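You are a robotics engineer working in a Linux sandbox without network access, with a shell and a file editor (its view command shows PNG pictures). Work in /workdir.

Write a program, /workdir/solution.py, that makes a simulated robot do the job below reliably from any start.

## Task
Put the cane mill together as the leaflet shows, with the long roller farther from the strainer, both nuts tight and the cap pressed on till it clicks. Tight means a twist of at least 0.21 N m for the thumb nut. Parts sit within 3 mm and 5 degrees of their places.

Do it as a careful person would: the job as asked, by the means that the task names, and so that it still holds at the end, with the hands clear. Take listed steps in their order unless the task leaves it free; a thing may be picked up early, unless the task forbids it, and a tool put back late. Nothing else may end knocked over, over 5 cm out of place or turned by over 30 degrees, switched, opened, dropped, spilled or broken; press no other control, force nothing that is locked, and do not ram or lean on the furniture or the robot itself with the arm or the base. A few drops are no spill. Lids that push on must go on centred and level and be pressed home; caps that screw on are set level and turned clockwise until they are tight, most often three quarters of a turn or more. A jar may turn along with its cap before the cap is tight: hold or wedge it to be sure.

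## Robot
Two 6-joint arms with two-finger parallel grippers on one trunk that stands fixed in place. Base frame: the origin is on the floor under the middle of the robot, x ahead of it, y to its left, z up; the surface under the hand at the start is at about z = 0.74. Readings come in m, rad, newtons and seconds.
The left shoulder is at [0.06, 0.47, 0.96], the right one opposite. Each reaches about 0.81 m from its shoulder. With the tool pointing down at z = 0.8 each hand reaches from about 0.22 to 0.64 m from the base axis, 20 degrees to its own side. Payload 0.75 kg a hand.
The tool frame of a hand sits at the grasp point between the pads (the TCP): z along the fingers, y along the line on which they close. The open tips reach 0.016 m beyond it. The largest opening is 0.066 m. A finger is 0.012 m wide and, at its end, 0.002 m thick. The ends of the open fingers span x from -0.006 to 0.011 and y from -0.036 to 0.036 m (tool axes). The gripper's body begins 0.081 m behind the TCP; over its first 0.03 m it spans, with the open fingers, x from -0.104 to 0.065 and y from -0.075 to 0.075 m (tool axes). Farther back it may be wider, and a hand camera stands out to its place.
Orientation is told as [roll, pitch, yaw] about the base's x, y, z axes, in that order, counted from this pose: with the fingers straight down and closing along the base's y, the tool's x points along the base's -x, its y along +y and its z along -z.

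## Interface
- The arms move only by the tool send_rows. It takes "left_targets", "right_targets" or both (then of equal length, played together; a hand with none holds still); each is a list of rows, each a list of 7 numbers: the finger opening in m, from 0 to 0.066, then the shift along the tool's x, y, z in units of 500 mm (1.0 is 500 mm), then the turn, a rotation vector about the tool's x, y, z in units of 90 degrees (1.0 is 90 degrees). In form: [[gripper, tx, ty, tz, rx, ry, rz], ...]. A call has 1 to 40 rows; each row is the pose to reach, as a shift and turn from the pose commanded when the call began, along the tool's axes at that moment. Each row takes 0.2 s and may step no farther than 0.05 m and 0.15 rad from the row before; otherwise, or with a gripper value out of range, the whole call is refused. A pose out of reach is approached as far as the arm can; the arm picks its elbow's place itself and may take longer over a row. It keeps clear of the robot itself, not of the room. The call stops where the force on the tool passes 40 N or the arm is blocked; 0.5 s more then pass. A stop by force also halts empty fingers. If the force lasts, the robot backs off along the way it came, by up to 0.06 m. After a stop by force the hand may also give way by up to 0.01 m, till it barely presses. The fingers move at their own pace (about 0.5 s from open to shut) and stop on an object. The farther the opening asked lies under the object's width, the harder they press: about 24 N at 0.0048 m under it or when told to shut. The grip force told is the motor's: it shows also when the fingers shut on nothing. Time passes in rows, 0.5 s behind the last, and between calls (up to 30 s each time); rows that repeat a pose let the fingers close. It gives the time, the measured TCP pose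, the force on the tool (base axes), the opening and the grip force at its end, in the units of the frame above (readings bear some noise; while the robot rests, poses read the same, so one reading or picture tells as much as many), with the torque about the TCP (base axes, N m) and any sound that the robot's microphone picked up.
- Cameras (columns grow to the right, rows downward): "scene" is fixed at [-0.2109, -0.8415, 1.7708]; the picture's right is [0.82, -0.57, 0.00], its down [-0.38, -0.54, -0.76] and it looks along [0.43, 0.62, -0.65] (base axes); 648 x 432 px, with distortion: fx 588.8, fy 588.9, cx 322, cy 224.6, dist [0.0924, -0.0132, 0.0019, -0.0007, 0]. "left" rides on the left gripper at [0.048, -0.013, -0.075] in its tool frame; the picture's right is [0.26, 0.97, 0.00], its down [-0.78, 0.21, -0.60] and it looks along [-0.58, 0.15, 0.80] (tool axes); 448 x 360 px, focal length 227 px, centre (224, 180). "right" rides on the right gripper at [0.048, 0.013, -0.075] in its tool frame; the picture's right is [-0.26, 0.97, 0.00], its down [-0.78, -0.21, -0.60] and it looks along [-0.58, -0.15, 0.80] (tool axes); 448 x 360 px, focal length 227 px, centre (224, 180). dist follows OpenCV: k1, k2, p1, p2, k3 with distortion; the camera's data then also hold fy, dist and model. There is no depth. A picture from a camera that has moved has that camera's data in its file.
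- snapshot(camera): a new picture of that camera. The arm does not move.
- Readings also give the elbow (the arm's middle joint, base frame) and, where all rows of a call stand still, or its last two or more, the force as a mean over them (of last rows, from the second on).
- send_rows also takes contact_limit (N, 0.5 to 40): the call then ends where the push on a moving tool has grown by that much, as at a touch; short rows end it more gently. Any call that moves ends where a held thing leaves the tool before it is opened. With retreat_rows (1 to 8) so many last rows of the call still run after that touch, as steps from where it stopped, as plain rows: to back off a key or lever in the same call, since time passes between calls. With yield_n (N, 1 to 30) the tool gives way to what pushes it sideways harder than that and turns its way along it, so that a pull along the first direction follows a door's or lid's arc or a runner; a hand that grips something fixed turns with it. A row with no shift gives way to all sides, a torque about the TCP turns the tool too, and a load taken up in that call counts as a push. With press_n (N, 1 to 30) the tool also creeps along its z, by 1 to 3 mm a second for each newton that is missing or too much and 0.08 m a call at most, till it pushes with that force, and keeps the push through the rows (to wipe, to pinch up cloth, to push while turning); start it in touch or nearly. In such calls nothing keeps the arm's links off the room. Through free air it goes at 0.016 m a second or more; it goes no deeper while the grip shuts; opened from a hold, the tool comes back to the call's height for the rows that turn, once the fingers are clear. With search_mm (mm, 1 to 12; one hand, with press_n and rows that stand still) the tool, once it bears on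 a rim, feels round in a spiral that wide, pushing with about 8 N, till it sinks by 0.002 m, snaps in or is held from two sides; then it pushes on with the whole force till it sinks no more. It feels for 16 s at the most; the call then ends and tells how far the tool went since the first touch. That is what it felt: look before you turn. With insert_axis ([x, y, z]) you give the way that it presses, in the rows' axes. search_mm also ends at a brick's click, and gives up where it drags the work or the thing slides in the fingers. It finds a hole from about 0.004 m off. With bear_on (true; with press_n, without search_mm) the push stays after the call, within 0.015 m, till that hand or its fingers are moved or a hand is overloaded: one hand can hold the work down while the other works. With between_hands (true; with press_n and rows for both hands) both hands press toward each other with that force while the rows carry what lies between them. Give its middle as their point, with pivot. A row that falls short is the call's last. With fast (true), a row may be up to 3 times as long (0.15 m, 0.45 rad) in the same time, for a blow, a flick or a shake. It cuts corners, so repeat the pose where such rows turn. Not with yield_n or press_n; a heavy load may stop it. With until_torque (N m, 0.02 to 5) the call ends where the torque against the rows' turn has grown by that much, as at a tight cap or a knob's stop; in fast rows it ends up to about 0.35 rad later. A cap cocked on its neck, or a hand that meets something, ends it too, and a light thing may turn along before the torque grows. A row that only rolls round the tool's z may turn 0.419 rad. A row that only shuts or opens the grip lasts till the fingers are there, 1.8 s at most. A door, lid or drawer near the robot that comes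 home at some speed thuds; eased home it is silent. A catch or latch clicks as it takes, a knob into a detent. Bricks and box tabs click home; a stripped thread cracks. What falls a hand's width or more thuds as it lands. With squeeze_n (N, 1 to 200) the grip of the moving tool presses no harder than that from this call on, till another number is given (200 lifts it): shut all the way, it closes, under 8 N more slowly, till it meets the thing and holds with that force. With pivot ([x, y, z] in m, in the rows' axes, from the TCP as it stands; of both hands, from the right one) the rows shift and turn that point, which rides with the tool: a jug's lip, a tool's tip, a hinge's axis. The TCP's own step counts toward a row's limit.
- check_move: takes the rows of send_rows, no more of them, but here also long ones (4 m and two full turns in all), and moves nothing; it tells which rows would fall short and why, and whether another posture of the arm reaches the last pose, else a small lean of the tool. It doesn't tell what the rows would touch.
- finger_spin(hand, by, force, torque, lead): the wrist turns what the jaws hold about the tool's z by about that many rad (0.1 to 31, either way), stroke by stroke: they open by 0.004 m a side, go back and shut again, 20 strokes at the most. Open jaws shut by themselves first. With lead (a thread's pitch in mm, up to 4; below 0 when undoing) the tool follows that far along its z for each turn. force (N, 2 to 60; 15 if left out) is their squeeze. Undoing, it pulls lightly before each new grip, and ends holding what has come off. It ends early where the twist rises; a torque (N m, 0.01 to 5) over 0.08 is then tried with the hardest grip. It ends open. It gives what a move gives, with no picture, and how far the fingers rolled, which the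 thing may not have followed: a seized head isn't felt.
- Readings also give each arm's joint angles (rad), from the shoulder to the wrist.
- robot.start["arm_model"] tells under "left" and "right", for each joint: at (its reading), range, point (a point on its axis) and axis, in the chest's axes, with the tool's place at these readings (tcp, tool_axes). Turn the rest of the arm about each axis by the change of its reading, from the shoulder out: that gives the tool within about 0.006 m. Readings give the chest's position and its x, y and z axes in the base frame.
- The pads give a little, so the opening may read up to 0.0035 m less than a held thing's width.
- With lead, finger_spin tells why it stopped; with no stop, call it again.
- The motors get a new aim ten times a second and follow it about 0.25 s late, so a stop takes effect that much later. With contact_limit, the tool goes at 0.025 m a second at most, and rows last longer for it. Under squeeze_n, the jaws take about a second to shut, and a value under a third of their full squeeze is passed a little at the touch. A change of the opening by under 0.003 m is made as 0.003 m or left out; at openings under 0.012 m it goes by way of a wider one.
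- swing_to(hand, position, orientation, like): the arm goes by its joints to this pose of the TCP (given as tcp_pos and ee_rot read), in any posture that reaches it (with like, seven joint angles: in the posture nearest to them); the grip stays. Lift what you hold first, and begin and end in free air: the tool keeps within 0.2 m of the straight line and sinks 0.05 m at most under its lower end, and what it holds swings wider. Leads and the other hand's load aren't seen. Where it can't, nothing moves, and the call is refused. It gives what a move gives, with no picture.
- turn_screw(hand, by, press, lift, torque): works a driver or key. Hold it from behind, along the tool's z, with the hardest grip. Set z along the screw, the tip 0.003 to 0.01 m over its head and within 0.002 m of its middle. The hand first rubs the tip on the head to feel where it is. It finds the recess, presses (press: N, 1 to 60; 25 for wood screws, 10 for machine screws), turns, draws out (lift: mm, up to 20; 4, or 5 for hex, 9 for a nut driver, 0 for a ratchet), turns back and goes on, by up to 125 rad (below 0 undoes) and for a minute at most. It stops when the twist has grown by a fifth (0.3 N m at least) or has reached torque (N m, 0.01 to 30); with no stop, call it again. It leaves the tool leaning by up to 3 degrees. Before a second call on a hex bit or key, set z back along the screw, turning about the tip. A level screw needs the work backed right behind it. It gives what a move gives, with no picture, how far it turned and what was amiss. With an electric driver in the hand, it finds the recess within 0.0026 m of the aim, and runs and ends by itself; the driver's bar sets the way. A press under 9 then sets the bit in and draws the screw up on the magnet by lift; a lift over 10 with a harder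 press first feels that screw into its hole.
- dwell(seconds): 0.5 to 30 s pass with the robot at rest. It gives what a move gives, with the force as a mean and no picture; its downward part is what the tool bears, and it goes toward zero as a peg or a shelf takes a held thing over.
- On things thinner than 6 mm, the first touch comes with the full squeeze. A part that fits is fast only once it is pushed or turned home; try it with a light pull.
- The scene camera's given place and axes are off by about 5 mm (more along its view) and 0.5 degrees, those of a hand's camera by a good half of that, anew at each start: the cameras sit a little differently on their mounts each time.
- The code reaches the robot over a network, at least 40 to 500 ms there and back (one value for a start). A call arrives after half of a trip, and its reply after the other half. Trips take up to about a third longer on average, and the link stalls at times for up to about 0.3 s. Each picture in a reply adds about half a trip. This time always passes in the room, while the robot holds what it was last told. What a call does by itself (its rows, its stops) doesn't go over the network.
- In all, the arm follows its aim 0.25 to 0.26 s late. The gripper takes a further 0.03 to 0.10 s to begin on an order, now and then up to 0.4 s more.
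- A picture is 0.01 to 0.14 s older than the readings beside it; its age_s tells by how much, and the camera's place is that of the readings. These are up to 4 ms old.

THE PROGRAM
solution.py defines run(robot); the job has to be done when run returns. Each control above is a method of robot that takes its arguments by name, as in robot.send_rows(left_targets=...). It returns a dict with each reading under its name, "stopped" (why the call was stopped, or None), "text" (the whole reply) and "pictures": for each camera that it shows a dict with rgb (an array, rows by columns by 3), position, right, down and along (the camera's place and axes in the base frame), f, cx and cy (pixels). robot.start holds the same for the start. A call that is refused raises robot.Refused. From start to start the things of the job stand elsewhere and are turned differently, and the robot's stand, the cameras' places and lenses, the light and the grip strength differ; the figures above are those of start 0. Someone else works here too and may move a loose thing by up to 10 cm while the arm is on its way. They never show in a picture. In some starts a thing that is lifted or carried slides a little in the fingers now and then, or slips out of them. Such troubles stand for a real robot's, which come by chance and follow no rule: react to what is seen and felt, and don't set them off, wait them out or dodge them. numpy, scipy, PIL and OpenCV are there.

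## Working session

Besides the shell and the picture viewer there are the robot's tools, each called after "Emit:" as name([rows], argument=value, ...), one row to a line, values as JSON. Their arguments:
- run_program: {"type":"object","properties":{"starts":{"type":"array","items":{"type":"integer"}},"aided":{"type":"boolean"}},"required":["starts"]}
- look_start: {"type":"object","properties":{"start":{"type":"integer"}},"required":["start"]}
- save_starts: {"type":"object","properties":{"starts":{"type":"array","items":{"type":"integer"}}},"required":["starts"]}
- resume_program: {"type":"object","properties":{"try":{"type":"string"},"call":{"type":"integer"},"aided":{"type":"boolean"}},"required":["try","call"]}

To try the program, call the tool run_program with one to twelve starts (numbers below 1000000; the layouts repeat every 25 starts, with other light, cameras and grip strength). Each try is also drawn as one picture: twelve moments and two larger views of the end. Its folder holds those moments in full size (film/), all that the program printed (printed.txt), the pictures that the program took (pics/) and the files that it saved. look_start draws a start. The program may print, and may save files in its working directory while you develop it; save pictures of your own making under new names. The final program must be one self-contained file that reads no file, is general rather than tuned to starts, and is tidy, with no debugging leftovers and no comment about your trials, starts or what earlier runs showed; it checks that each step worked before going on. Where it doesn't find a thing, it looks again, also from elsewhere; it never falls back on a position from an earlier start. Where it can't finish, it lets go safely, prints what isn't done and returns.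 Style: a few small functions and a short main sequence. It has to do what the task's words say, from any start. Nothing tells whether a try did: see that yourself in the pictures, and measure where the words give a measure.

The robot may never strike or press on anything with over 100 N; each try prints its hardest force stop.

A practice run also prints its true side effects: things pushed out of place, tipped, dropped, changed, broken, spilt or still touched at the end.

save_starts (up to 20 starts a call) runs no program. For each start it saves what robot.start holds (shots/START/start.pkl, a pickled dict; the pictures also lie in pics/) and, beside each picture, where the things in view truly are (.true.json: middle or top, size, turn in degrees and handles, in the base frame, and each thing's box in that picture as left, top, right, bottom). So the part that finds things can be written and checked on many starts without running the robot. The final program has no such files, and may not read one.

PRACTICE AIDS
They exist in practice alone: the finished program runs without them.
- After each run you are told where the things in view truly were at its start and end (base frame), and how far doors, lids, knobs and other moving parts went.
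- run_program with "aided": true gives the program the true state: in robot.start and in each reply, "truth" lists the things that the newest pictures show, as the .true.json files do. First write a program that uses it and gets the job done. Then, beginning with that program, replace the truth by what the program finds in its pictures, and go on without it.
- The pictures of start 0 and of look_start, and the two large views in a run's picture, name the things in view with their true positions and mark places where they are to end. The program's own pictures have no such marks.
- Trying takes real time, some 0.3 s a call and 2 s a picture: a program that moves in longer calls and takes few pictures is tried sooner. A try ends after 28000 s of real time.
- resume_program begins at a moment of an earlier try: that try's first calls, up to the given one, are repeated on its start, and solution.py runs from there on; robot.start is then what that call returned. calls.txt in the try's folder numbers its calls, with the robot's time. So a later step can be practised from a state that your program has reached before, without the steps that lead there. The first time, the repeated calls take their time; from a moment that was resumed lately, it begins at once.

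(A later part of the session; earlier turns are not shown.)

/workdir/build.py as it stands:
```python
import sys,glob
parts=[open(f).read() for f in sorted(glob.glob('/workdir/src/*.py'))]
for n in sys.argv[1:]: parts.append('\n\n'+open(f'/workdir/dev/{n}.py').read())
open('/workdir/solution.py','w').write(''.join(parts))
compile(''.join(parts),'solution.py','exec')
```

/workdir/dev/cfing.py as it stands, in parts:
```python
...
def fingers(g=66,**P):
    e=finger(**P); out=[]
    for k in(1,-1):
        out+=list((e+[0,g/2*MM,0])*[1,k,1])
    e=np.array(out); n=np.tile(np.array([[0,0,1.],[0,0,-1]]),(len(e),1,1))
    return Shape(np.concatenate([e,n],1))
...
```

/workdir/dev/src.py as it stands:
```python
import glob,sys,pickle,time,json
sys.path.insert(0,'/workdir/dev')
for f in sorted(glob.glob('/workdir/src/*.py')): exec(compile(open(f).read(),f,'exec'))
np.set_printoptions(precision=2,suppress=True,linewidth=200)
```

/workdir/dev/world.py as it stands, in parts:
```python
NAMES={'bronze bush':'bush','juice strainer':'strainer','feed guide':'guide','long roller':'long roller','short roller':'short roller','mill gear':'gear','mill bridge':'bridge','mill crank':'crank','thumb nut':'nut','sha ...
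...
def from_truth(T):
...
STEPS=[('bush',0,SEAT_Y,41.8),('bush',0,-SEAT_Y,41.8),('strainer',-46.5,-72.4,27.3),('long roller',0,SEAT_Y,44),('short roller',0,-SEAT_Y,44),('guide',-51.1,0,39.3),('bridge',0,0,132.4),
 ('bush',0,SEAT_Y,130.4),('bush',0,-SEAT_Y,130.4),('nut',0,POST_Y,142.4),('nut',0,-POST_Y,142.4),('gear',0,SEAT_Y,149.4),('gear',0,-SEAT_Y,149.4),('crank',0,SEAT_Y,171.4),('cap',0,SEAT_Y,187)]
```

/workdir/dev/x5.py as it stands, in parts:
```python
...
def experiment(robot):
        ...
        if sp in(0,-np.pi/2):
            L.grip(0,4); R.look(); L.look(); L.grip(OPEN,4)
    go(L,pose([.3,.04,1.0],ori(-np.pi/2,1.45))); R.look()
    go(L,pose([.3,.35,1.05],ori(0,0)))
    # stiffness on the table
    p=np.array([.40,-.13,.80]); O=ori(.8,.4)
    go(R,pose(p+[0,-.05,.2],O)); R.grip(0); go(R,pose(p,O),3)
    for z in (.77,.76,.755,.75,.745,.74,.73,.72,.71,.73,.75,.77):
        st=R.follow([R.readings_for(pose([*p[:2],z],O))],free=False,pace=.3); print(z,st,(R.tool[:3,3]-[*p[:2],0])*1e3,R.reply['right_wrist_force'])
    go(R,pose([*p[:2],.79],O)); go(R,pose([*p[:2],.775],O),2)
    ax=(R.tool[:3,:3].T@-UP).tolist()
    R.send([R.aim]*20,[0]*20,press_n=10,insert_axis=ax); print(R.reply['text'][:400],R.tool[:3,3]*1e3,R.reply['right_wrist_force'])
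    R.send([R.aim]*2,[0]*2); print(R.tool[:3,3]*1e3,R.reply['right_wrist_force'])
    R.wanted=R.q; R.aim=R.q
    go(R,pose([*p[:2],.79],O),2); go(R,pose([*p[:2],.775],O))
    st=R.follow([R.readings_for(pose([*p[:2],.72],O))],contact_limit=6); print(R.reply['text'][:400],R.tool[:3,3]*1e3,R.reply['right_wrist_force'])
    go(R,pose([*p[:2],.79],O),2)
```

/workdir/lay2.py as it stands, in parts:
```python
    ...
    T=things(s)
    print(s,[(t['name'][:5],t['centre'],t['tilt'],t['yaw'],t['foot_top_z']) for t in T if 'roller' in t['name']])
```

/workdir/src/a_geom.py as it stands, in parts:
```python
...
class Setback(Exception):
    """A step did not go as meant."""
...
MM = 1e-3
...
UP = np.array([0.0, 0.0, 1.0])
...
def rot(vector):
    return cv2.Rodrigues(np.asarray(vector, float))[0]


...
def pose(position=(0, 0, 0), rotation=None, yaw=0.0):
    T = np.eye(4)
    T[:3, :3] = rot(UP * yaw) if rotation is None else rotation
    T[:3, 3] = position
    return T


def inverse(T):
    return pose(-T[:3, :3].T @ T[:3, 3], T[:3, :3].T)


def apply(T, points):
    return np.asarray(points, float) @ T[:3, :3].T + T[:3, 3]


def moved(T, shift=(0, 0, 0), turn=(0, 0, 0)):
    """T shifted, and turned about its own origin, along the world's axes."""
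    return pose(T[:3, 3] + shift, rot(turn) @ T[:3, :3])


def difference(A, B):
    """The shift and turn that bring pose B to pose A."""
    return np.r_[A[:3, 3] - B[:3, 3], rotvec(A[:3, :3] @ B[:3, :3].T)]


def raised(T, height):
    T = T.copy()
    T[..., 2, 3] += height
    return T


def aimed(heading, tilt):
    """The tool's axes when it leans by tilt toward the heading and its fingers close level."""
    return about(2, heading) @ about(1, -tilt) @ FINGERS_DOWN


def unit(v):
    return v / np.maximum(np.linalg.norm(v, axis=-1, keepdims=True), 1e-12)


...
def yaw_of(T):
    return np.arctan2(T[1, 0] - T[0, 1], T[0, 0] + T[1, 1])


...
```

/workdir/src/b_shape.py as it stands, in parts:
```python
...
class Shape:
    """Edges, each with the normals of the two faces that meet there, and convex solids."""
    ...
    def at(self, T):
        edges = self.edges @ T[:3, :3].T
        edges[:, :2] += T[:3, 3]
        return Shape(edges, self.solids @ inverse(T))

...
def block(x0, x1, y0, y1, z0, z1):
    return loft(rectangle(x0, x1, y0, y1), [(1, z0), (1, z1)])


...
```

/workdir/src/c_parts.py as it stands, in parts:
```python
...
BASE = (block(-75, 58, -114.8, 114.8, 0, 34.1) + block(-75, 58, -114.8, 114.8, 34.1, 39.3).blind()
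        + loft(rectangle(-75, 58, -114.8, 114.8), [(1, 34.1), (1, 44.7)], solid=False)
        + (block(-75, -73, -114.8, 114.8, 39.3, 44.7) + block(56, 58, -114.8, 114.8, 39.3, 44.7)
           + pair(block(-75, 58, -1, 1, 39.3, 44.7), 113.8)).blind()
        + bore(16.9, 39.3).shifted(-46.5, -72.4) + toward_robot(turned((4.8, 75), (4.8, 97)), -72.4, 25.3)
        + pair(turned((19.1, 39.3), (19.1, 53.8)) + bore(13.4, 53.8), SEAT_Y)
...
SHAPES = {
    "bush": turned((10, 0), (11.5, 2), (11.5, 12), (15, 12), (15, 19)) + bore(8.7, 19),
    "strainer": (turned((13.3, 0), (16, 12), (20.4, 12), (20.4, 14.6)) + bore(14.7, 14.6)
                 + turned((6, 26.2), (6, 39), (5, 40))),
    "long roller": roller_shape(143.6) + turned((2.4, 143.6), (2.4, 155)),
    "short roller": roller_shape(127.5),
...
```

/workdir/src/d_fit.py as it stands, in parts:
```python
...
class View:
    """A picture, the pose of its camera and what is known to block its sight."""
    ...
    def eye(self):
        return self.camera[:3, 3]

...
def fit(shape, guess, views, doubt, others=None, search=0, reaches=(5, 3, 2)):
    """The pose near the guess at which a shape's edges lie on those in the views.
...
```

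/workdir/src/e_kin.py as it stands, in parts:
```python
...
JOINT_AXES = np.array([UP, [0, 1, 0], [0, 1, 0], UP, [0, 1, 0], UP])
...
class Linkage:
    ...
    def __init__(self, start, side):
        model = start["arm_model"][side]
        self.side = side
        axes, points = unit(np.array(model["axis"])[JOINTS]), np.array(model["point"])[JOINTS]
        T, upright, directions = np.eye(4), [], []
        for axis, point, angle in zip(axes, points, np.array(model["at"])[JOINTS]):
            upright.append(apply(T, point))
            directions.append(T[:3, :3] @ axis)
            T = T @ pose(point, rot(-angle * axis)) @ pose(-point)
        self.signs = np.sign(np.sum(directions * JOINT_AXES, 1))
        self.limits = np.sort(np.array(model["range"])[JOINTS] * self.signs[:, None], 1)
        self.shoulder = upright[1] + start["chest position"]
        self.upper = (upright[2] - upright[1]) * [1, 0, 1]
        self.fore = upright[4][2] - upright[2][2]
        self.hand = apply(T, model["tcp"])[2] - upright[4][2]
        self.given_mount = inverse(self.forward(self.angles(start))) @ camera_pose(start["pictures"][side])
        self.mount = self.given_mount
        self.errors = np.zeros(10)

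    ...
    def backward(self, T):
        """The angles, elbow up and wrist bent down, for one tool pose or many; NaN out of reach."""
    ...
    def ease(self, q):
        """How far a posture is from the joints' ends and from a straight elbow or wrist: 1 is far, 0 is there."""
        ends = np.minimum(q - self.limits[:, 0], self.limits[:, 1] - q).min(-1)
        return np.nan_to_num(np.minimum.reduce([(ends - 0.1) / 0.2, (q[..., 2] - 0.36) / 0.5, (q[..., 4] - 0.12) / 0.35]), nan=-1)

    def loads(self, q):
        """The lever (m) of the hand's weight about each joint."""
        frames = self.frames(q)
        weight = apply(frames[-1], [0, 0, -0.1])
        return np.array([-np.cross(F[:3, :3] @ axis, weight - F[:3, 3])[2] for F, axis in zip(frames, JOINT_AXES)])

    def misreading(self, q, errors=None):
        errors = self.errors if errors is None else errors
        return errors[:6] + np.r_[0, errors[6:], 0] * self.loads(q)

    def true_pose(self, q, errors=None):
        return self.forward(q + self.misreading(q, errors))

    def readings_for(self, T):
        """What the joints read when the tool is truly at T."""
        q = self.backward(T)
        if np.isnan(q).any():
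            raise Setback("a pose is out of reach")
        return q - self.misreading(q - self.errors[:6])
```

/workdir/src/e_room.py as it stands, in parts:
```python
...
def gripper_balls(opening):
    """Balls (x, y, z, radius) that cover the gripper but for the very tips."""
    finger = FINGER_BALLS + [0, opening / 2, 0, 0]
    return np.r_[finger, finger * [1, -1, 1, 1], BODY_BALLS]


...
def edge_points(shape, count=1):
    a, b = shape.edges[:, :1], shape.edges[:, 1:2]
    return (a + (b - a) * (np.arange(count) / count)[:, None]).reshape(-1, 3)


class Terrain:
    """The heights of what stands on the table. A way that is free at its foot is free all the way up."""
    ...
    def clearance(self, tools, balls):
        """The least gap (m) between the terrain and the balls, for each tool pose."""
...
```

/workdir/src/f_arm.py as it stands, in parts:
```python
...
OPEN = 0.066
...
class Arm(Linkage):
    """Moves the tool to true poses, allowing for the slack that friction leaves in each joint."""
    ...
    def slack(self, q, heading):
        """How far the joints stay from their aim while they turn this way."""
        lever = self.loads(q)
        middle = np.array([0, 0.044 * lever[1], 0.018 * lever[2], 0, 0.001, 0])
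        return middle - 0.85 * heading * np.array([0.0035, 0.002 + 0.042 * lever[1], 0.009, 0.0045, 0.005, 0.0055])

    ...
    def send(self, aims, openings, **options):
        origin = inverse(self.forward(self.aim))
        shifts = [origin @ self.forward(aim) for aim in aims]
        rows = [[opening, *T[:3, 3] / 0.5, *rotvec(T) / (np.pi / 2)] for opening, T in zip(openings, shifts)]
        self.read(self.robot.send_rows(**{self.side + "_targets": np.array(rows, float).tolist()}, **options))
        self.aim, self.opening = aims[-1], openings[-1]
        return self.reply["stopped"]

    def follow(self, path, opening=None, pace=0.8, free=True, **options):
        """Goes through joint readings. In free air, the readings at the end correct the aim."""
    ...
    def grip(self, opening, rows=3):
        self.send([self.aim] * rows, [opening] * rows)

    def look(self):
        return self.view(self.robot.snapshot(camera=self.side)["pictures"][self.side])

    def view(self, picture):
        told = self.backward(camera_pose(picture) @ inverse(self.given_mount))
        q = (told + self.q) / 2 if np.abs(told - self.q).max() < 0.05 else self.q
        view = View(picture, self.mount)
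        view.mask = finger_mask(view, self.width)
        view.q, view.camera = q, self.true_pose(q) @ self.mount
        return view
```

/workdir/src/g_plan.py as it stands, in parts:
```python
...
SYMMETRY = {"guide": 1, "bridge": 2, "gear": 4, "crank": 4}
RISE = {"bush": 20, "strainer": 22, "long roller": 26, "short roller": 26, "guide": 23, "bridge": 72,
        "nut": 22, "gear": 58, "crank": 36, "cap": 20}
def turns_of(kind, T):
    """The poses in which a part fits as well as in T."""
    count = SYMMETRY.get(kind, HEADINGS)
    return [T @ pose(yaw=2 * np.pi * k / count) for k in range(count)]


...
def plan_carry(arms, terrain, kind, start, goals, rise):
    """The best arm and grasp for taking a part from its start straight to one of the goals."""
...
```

```bash
cd /workdir
cat > src/h_calib.py <<'E'


# ---------------------------------------------------------------- learning the arms' errors

ERROR_SPREAD = np.r_[np.full(6, 0.04), np.full(4, 0.02)]
SIGHTING_SPREAD = np.array([0.0007] * 3 + [0.004] * 3)
MILL_MIDDLE = pose([0, 0, 0.06])


def finger_edges(opening):
    lines = np.array([[[8.6, 0.2, 16], [-1.2, 0.15, 16]], [[8.6, 1.2, 16], [14.9, 14.9, -15]],
                      [[-1.2, 0.15, 16], [-15.5, 4, -25]]]) * MM + [0, opening / 2, 0]
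    lines = np.r_[lines, lines * [1, -1, 1]]
    return Shape(np.concatenate([lines, np.tile([UP, -UP], (len(lines), 1, 1))], 1))


def find_mount(arm, pictures):
    """Places the hand's camera by where it sees the open fingers."""
    views = [View(picture, arm.given_mount) for picture in pictures]
    T, found, _ = fit(finger_edges(OPEN), np.eye(4), views, [0.003] * 3 + [0.004] * 3, search=16, reaches=(8, 6, 4, 2))
    if found > 0.3:
        arm.mount = inverse(T) @ arm.given_mount


def calibrate(arms, sightings, mill):
    """Sets the arms' errors so that their sightings (arm, readings, mill in the camera's frame) agree on the mill's pose."""
    prior = 1 / np.r_[ERROR_SPREAD, ERROR_SPREAD, 0.05, 0.05, 0.05] ** 2
    for tolerance in np.geomspace(60, 3, 7):
        H, g = np.diag(prior), -prior * np.r_[arms[0].errors, arms[1].errors, 0, 0, 0]
        for arm, q, seen in sightings:
            frames = arm.frames(q + arm.misreading(q))
            T = frames[-1] @ arm.mount @ seen @ MILL_MIDDLE
            axes = np.array([F[:3, :3] @ axis for F, axis in zip(frames, JOINT_AXES)])
            joints = np.c_[np.cross(axes, T[:3, 3] - np.array(frames)[:6, :3, 3]), axes].T
            J, first = np.zeros((6, 23)), 10 * arms.index(arm)
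            J[:, first:first + 10] = np.c_[joints, (joints * arm.loads(q))[:, 1:5]]
            J[[0, 1, 5], [20, 21, 22]] = -1
            J, gap = J / SIGHTING_SPREAD[:, None], difference(mill @ MILL_MIDDLE, T) / SIGHTING_SPREAD
            weight = 1 / (1 + gap @ gap / tolerance ** 2)
            H, g = H + weight * J.T @ J, g + weight * J.T @ gap
        step = np.linalg.solve(H, g)
        arms[0].errors, arms[1].errors = arms[0].errors + step[:10], arms[1].errors + step[10:20]
        mill = moved(mill, [*step[20:22], 0], UP * step[22])
    return mill
E
cat > dev/cell0.py <<'E'
def P(*a): print(len(ROBOT.log), *a)
def mm(d): return np.round(np.asarray(d) * 1e3, 1)
class Part:
    def __init__(self, kind, T): self.kind, self.pose, self.placed = kind, T, False
    @property
    def shape(self): return SHAPES[self.kind].at(self.pose)
def azimuth(arm, p): return np.arctan2(p[1] - arm.shoulder[1], p[0] - arm.shoulder[0])
def viewpoint(arm, target, distance, R):
    ray = unit(np.array([0, -0.3, 1]))
    return pose(target - R @ (arm.mount[:3, 3] + arm.mount[:3, :3] @ ray * distance), R)
class Cell:
    def __init__(s, robot):
        s.robot = robot; s.arms = [Arm(robot, h) for h in ('left', 'right')]; s.load = {a: None for a in s.arms}; s.data = []
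    def terrain(s, without=None):
        return Terrain([BASE.at(s.mill)] + s.others + [p.shape for p in s.parts if p is not without])
    def assembly(s):
        return sum((SHAPES[p.kind].at(inverse(s.mill) @ p.pose) for p in s.parts if p.placed), BASE)
    def travel(s, arm, T, terrain, load=None, opening=None):
        goal = arm.readings_for(T); balls = gripper_balls(arm.width if opening is None else opening)
        if load is not None:
            pts = edge_points(load, 1); pts = pts[::max(1, len(pts) // 200)]; balls = np.r_[balls, np.c_[pts, np.full(len(pts), 0.002)]]
        def cost(a, b):
            tools = np.array([arm.true_pose(q) for q in np.linspace(a, b, 2 + int(np.abs(a - b).max() / 0.06))])
            return np.sum(np.maximum(0.04 - terrain.clearance(tools, balls), 0) ** 2) * 1e4 + np.abs(a - b)[:3].max()
        up = np.array([0, -1.0, 0, 0, 0, 0]); lifts = (0, 0.1, 0.22, 0.4)
        first = [cost(arm.q, arm.q + a * up) for a in lifts]; last = [cost(goal + a * up, goal) for a in lifts]
        _, a, b = min((first[i] + last[j] + cost(arm.q + a * up, goal + b * up), a, b) for i, a in enumerate(lifts) for j, b in enumerate(lifts))
        st = arm.follow(([arm.q + a * up] if a else []) + ([goal + b * up] if b else []) + [goal], opening)
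        if st: P('travel stopped', st); raise Setback('blocked')
    def glide(s, arm, T, opening=None, **k):
        A = arm.tool; d = difference(T, A); n = 1 + int(max(np.linalg.norm(d[:3]) / 0.02, np.linalg.norm(d[3:]) / 0.1))
        st = arm.follow([arm.readings_for(moved(A, d[:3] * t, d[3:] * t)) for t in np.arange(1, n + 1) / n], opening, **k)
        if st: P('glide stopped', st)
        return st
    def home(s, arm):
        s.travel(arm, pose([0.3, arm.shoulder[1] * 0.95, 1.08], aimed(0, 0.2)), s.terrain(), opening=OPEN)
    def learn(s):
        views = []; ter = s.terrain(); target = apply(s.mill, [0, 0, 0.05])
        for arm in s.arms: s.home(arm)
        for arm in s.arms:
            pics = []
            for dist, head, tilt, spin in ((.42, 0, .3, 0), (.3, .7, .25, .5), (.27, 0, .3, 1.0), (.26, 0, .45, 0), (.27, 0, .3, -1.0), (.3, -.7, .25, -.5), (.36, 0, .6, 0)):
                for extra in (0, .1, .2, .3, .4):
                    T = viewpoint(arm, target, dist, aimed(azimuth(arm, target) + head, tilt + extra) @ rot(UP * spin))
                    T = raised(T, max(0, .97 - T[2, 3]))
                    if arm.ease(arm.backward(T)) > .4: break
                else: P('no view'); continue
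                s.travel(arm, T, ter); pics.append((s.robot.snapshot(camera=arm.side)['pictures'][arm.side], arm.q, arm.width))
            find_mount(arm, [p for p, _, _ in pics]); q = arm.q
            for p, arm.q, _ in pics: views.append((arm, arm.view(p)))
            arm.q = q; s.home(arm)
        for rd in range(3):
            S = []; F = []
            for arm, v in views:
                v.camera = arm.true_pose(v.q) @ arm.mount
                if rd == 0:
                    tries = [fit(BASE, moved(s.mill, turn=v.camera[:3, 2] * a), [v], [.015] * 3 + [.04] * 3, search=28, reaches=(8, 6, 4, 2)) for a in (-.06, 0, .06)]
                    T, f, c = max(tries, key=lambda t: t[1])
                else: T, f, c = fit(BASE, s.mill, [v], [.005] * 3 + [.015] * 3, reaches=(5, 3, 2))
                S.append((arm, v.q, inverse(v.camera) @ T)); F.append(f)
            s.mill = calibrate(s.arms, S, s.mill)
        r = np.array([difference(a.true_pose(q) @ a.mount @ z @ MILL_MIDDLE, s.mill @ MILL_MIDDLE) for a, q, z in S])
        P('mill', mm(s.mill[:2, 3]), mm(yaw_of(s.mill)), 'res', mm(r.std(0)), 'found', np.round(np.array(F) * 100))
        for a in s.arms: P(a.side, mm(a.errors), mm(difference(a.mount, a.given_mount)))
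        s.sightings = S
    def note(s, what, arm, v, kind, T, f):
        s.data.append(dict(what=what, call=len(s.robot.log), side=arm.side, q=v.q, camera=v.camera, mount=arm.mount, errors=arm.errors, width=arm.width, kind=kind, T=T, f=f))
    def see(s, arm, part, doubt, search):
        v = arm.look(); oth = sum((p.shape for p in s.parts if p is not part and np.linalg.norm(p.pose[:3, 3] - part.pose[:3, 3]) < .2), BASE.at(s.mill))
        T, f, c = fit(SHAPES[part.kind], part.pose, [v], doubt, oth, search=search, reaches=(6, 4, 3, 2))
        P(' see', part.kind, mm(difference(T, part.pose)), 'f %.2f' % f, c); s.note('table', arm, v, part.kind, T, f); part.pose = T
    def take(s, part, plan):
        arm = plan.arm; R = part.pose[:3, :3]; tool0 = part.pose @ plan.tool
        def tool():
            T = pose(part.pose[:3, 3], R if part.kind not in SYMMETRY else rot(UP * yaw_of(part.pose @ inverse(pose(rotation=R)))) @ R)
            return T @ plan.tool
        top = edge_points(part.shape)[:, 2].max(); h = max(.045, top + .03 - tool0[2, 3])
        while arm.ease(arm.backward(raised(tool0, h))) < .1 and h > .03: h -= .01
        s.travel(arm, raised(tool0, h), s.terrain(), opening=OPEN)
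        s.see(arm, part, [.01, .01, .004, .008, .008, .08], 30)
        if s.glide(arm, raised(tool(), .012), plan.grip.opening): raise Setback('hit')
        s.see(arm, part, [.003, .003, .003, .008, .008, .03], 6)
        if s.glide(arm, tool()): raise Setback('hit')
        e = difference(arm.tool, tool()); arm.grip(0, 4); held = inverse(arm.tool) @ part.pose
        P(' grasp err', mm(e), 'width', mm(arm.width), 'force', arm.reply[arm.side + '_gripper_force'])
        s.glide(arm, raised(arm.tool, .03))
        s.held = held; s.held_views = []; s.in_hand(arm, part, arm.look(), [.002, .0015, .002, .02, .04, .02])
    def in_hand(s, arm, part, v, doubt):
        cam = v.camera; v.camera = arm.mount
        T, f, c = fit(SHAPES[part.kind], s.held, [v], doubt, search=5, reaches=(4, 3, 2))
        P(' hand', mm(difference(T, s.held)), 'f %.2f' % f, c, 'w', mm(arm.width)); s.note('hand', arm, v, part.kind, T, f); v.camera = cam; s.held = T
    def truth(s, part, near):
        T = [t for t in s.robot.truth if NAMES.get(t['name']) == part.kind]
        if T:
            t = min(T, key=lambda t: np.linalg.norm(t['centre'] - near[:3, 3])); P('  TRUTH', t['centre'], t['yaw'], t.get('tilt'), t['foot_top_z'])
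    def hover(s, part, plan, rise):
        arm = plan.arm; local = inverse(s.mill) @ plan.goal; mill = s.mill; ter = s.terrain(part); asm = s.assembly()
        def tool(h):
            G = mill @ local
            if part.kind not in SYMMETRY: G = G @ pose(yaw=yaw_of(inverse(G) @ plan.goal @ plan.tool @ s.held))
            return raised(G @ inverse(s.held), h)
        h = rise + .03
        while arm.ease(arm.backward(tool(h))) < .1 and h > rise: h -= .01
        s.travel(arm, tool(h), ter, SHAPES[part.kind].at(s.held))
        for i, h in enumerate((rise + .006, rise, rise - .002, rise - .003)):
            s.glide(arm, tool(h))
            v = arm.look(); s.in_hand(arm, part, v, [.001, .001, .001, .01, .02, .01])
            cam = arm.true_pose(v.q)
            T, f, c = fit(asm, mill, [v], [.003] * 3 + [.008] * 3, SHAPES[part.kind].at(cam @ s.held), search=5 if i == 0 else 0, reaches=(4, 3, 2))
            s.note('mill', arm, v, 'base', T, f); mill = arm.tool @ inverse(cam) @ T
            e = difference(arm.tool @ s.held, tool(0) @ s.held); P(' mill', mm(difference(T, s.mill)), 'f %.2f' % f, c, 'ERR', mm(e))
            if i and np.linalg.norm(e[:2]) < .0008: break
        return tool
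    def press(s, arm, rows=30, **k):
        t0 = arm.reply['time_s']; arm.send([arm.aim] * rows, [arm.opening] * rows, insert_axis=(arm.tool[:3, :3].T @ -UP).tolist(), **k)
        r = arm.reply
        P(' press', k, 'dt %.1f' % (r['time_s'] - t0), r[arm.side + '_wrist_force'], 'w', mm(arm.width), [l for l in r['text'].split('\n') if not l.startswith(('left', 'right', 'truth', 'chest', 'time', 'stops so'))])
        arm.heading = np.sign(arm.readings_for(raised(arm.tool, -.002)) - arm.readings_for(arm.tool)); arm.wanted = arm.q; arm.aim = arm.q - arm.slack(arm.q, arm.heading)
    def put(s, part, plan, rise):
        arm = plan.arm; tool = s.hover(part, plan, rise)
        s.press(arm, press_n=10, search_mm=4)
        P(' after', mm(difference(arm.tool @ s.held, tool(0) @ s.held)))
        v = arm.look(); s.in_hand(arm, part, v, [.002, .001, .002, .02, .05, .02]); s.truth(part, plan.goal)
        s.press(arm, 6, press_n=1)
        part.pose = s.mill @ inverse(s.mill) @ tool(0) @ s.held; part.pose[:3, 3] = plan.goal[:3, 3]
        arm.grip(plan.grip.opening - .002); s.glide(arm, raised(arm.tool, .045))
        v = arm.look(); T, f, c = fit(s.assembly(), s.mill, [v], [.003] * 3 + [.008] * 3, part.shape, search=5, reaches=(4, 3, 2)); G = T @ inverse(s.mill) @ part.pose
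        T2, f2, c2 = fit(SHAPES[part.kind], G, [v], [.001, .001, .004, .02, .02, .1], s.assembly().at(T), search=6); s.note('placed', arm, v, part.kind, T2, f2)
        P(' placed', mm(difference(T2, G)), 'f %.2f %.2f' % (f, f2)); s.truth(part, plan.goal); part.placed = True
        part.pose = part.pose @ pose(yaw=yaw_of(inverse(G) @ T2))
def save_state(c, name):
    pickle.dump(dict(data=c.data, mill=c.mill, sightings=[(a.side, q, z) for a, q, z in c.sightings]), open(name, 'wb'))
E
cat > dev/x6.py <<'E'
def experiment(robot):
    global ROBOT; ROBOT = robot
    c = Cell(robot); c.mill, parts, c.others = from_truth(robot.start['truth']); c.parts = [Part(k, T) for k, T, _ in parts]
    c.others.append(block(-36, 36, -85, 85, 0, 24).at(c.mill @ pose([.06, .275, 0])))
    c.learn(); last = None
    try:
        for k, x, y, z in STEPS[:9]:
            G = c.mill @ pose(np.array([x, y, z]) * MM); rise = (RISE[k] if not (k == 'bush' and z > 100) else 78 if y > 0 else 50) * MM
            plan, part = max(((plan_carry(c.arms, c.terrain(p), k, p.pose, turns_of(k, G), rise), p) for p in c.parts if p.kind == k and not p.placed), key=lambda t: t[0].score)
            P('=====', k, plan.arm.side, plan.info, 'w', plan.grip.width)
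            if last and last is not plan.arm: c.home(last)
            last = plan.arm
            c.take(part, plan); c.put(part, plan, rise)
    finally: save_state(c, 'state.pkl')
E
python build.py rec world cell0 x6 && echo ok
```

```text
ok
```

Emit:
run_program(starts=[0], aided=true)

```text
start 0: the program ran to its end; ended at 115 s after 64 calls; force stops 0; side effects: none; picture: runs/008_start0/film.png
truly, at the start (base frame, m): bronze bush middle [0.279, 0.368, 0.75], turned 166.0 degrees; bronze bush middle [0.26, 0.181, 0.75], turned 149.0 degrees; bronze bush middle [0.309, 0.099, 0.75], turned -133.0 degrees; bronze bush middle [0.314, -0.17, 0.75], turned 37.0 degrees; juice strainer middle [0.602, 0.102, 0.76], turned 83.0 degrees; feed guide middle [0.264, -0.047, 0.78], turned -53.0 degrees; long roller middle [0.364, 0.448, 0.818], turned 58.0 degrees; mill gear middle [0.473, -0.22, 0.751], turned 153.0 degrees; short roller middle [0.476, 0.466, 0.804], turned -76.0 degrees; mill gear middle [0.312, -0.312, 0.751], turned -151.0 degrees; mill bridge middle [0.447, 0.295, 0.745], turned -90.0 degrees; mill crank middle [0.483, -0.418, 0.769], turned -38.0 degrees; thumb nut middle [0.35, 0.249, 0.748], turned -100.0 degrees; thumb nut middle [0.598, -0.006, 0.748], turned -81.0 degrees; shaft cap middle [0.482, -0.304, 0.748], turned 124.0 degrees; cane mill base middle [0.452, 0.0, 0.82], turned -90.0 degrees
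truly, at the end (base frame, m): bronze bush middle [0.469, 0.027, 0.8], turned 75.0 degrees; bronze bush middle [0.258, 0.115, 0.749], turned 127.0 degrees; bronze bush middle [0.316, 0.088, 0.75], turned -136.0 degrees; bronze bush middle [0.314, -0.17, 0.75], turned 37.0 degrees; juice strainer middle [0.602, 0.102, 0.76], turned 83.0 degrees; feed guide middle [0.264, -0.047, 0.78], turned -53.0 degrees; long roller middle [0.364, 0.448, 0.818], turned 58.0 degrees; mill gear middle [0.473, -0.22, 0.751], turned 153.0 degrees; short roller middle [0.476, 0.466, 0.804], turned -76.0 degrees; mill gear middle [0.312, -0.312, 0.751], turned -151.0 degrees; mill bridge middle [0.447, 0.295, 0.745], turned -90.0 degrees; mill crank middle [0.483, -0.418, 0.769], turned -38.0 degrees; thumb nut middle [0.35, 0.249, 0.748], turned -100.0 degrees; thumb nut middle [0.598, -0.006, 0.748], turned -81.0 degrees; shaft cap middle [0.482, -0.304, 0.748], turned 124.0 degrees; cane mill base middle [0.452, 0.0, 0.82], turned -90.0 degrees
hand [-0.   0.2  0.7 -1.  -4.2  0.6] f 0.62 137 w 31.1
44  hand [ 0.3  0.4 -0.2 -0.2  9.3  0.1] f 0.54 139 w 31.1
44  mill [ 0.3 -0.4  1.5  0.9 -3.4 -4.8] f 0.67 456 ERR [ 0.2  2.5 21.7 -1.6 15.8  4.8]
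46  hand [ 0.1  0.  -0.3 -1.6  0.7  0.3] f 0.57 139 w 31.1
46  mill [ 0.2  0.   0.9  2.1 -3.1 -4.3] f 0.68 477 ERR [-1.3 -1.  19.6 -0.2  3.1 -0.4]
48  hand [-0.1  0.1  0.2 -1.8  2.3  0.6] f 0.50 138 w 31.1
48  mill [-0.  -0.1  1.   3.3 -4.  -4.5] f 0.66 490 ERR [-0.1  0.8 15.7  0.3  6.5  0.3]
50  hand [-0.1 -0.1 -0.  -0.9 -3.   0.4] f 0.57 139 w 31.1
50  mill [-0.4  0.2  0.6  4.2 -2.1 -4.5] f 0.66 482 ERR [-0.2 -1.1 18.1  0.3 -7.6  2.1]
51  press {'press_n': 10, 'search_mm': 4} dt 9.1 [-3.0, 1.7, 3.0] w 31.5 ['the left tool went since the first touch: [-0.0041, 0.0031, -0.0093]', 'stopped in row 30 (left hand): it sank and bears again, or is held from two sides; the commanded pose is now the measured one']
51  after [ -1.8  -0.3   3.7 -37.3 -47.8  -1.9]
52  hand [ -1.    0.3   0.   -5.6 -27.1   2.4] f 0.40 138 w 31.5
52   TRUTH [0.469, 0.027, 0.802] 74.0 18 [0.788, 0.817]
53  press {'press_n': 1} dt 2.4 [-1.8, 1.6, 4.2] w 31.5 []
56  placed [ -2.5   1.1   2.1  -2.9 -13.3 -15.6] f 0.69 0.52
56   TRUTH [0.469, 0.027, 0.8] 75.0 12 [0.786, 0.813]
56 ===== bush left (np.float64(1.0), np.float64(0.47416957980021834), np.float64(20.0)) w 0.03
58  see bush [ 3.4  0.1 -1.4 -0.6 -0.1  4.3] f 0.65 131
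60  see bush [-0.   0.6  0.   0.8  0.3 -0.5] f 0.64 154
62  grasp err [-0.5 -0.4 -0.1  0.2  6.9 12.3] width 31.1 force 23.4
64  hand [ 0.5  1.   0.4  1.2 -9.3 -0.3] f 0.64 132 w 31.1
65 travel stopped stopped in row 8 (left hand): the held thing left the tool; the commanded pose is now the measured one
Traceback (most recent call last):
  File "solution.py", line 784, in run
    try: experiment(r)
         ~~~~~~~~~~^^^
  File "solution.py", line 954, in experiment
    c.take(part, plan); c.put(part, plan, rise)
                        ~~~~~^^^^^^^^^^^^^^^^^^
  File "solution.py", line 927, in put
    arm = plan.arm; tool = s.hover(part, plan, rise)
                           ~~~~~~~^^^^^^^^^^^^^^^^^^
  File "solution.py", line 911, in hover
    s.travel(arm, tool(h), ter, SHAPES[part.kind].at(s.held))
    ~~~~~~~~^^^^^^^^^^^^^^^^^^^^^^^^^^^^^^^^^^^^^^^^^^^^^^^^^
  File "solution.py", line 836, in travel
    if st: P('travel stopped', st); raise Setback('blocked')
                                    ^^^^^^^^^^^^^^^^^^^^^^^^
<run_path>.Setback: blocked
calls 65 real s 104
```

```bash
cd /workdir; ls; ls src dev runs; wc -l src/*.py dev/*.py
```

```text
build.py
dev
lay.py
lay2.py
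pics
plot.py
runs
shots
solution.py
src
start0
v
dev:
an1.py
an2.py
an3.py
an4.py
ba.py
cal.py
cal0.py
cal2.py
cal3.py
calib.pkl
camtrue.pkl
cbase.py
cbase2.py
cell0.py
cfing.py
cfing2.py
cgrip.py
cgrip2.py
cparts.py
cparts2.py
layouts.py
med.pkl
mont.py
play.py
pp.pkl
pp_new.pkl
rec.py
src.py
tplan.py
world.py
x2.py
x3.py
x4.py
x5.py
x6.py
xlib.py

runs:
003_start0
004_start0
005_start0
006_start0
006_start1
006_start8
007_start0
008_start0

src:
a_geom.py
b_shape.py
c_parts.py
d_fit.py
e_kin.py
e_room.py
f_arm.py
g_plan.py
h_calib.py
   89 src/a_geom.py
   94 src/b_shape.py
   52 src/c_parts.py
  132 src/d_fit.py
   85 src/e_kin.py
   89 src/e_room.py
   85 src/f_arm.py
   91 src/g_plan.py
   44 src/h_calib.py
   18 dev/an1.py
   15 dev/an2.py
   29 dev/an3.py
   10 dev/an4.py
   21 dev/ba.py
   48 dev/cal.py
    1 dev/cal0.py
   13 dev/cal2.py
   35 dev/cal3.py
   28 dev/cbase.py
   17 dev/cbase2.py
  132 dev/cell0.py
   27 dev/cfing.py
   21 dev/cfing2.py
   18 dev/cgrip.py
   23 dev/cgrip2.py
   46 dev/cparts.py
   16 dev/cparts2.py
   16 dev/layouts.py
   18 dev/mont.py
   22 dev/play.py
   23 dev/rec.py
    4 dev/src.py
   19 dev/tplan.py
   17 dev/world.py
   18 dev/x2.py
   36 dev/x3.py
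   36 dev/x4.py
   35 dev/x5.py
   14 dev/x6.py
   83 dev/xlib.py
 1620 total
```

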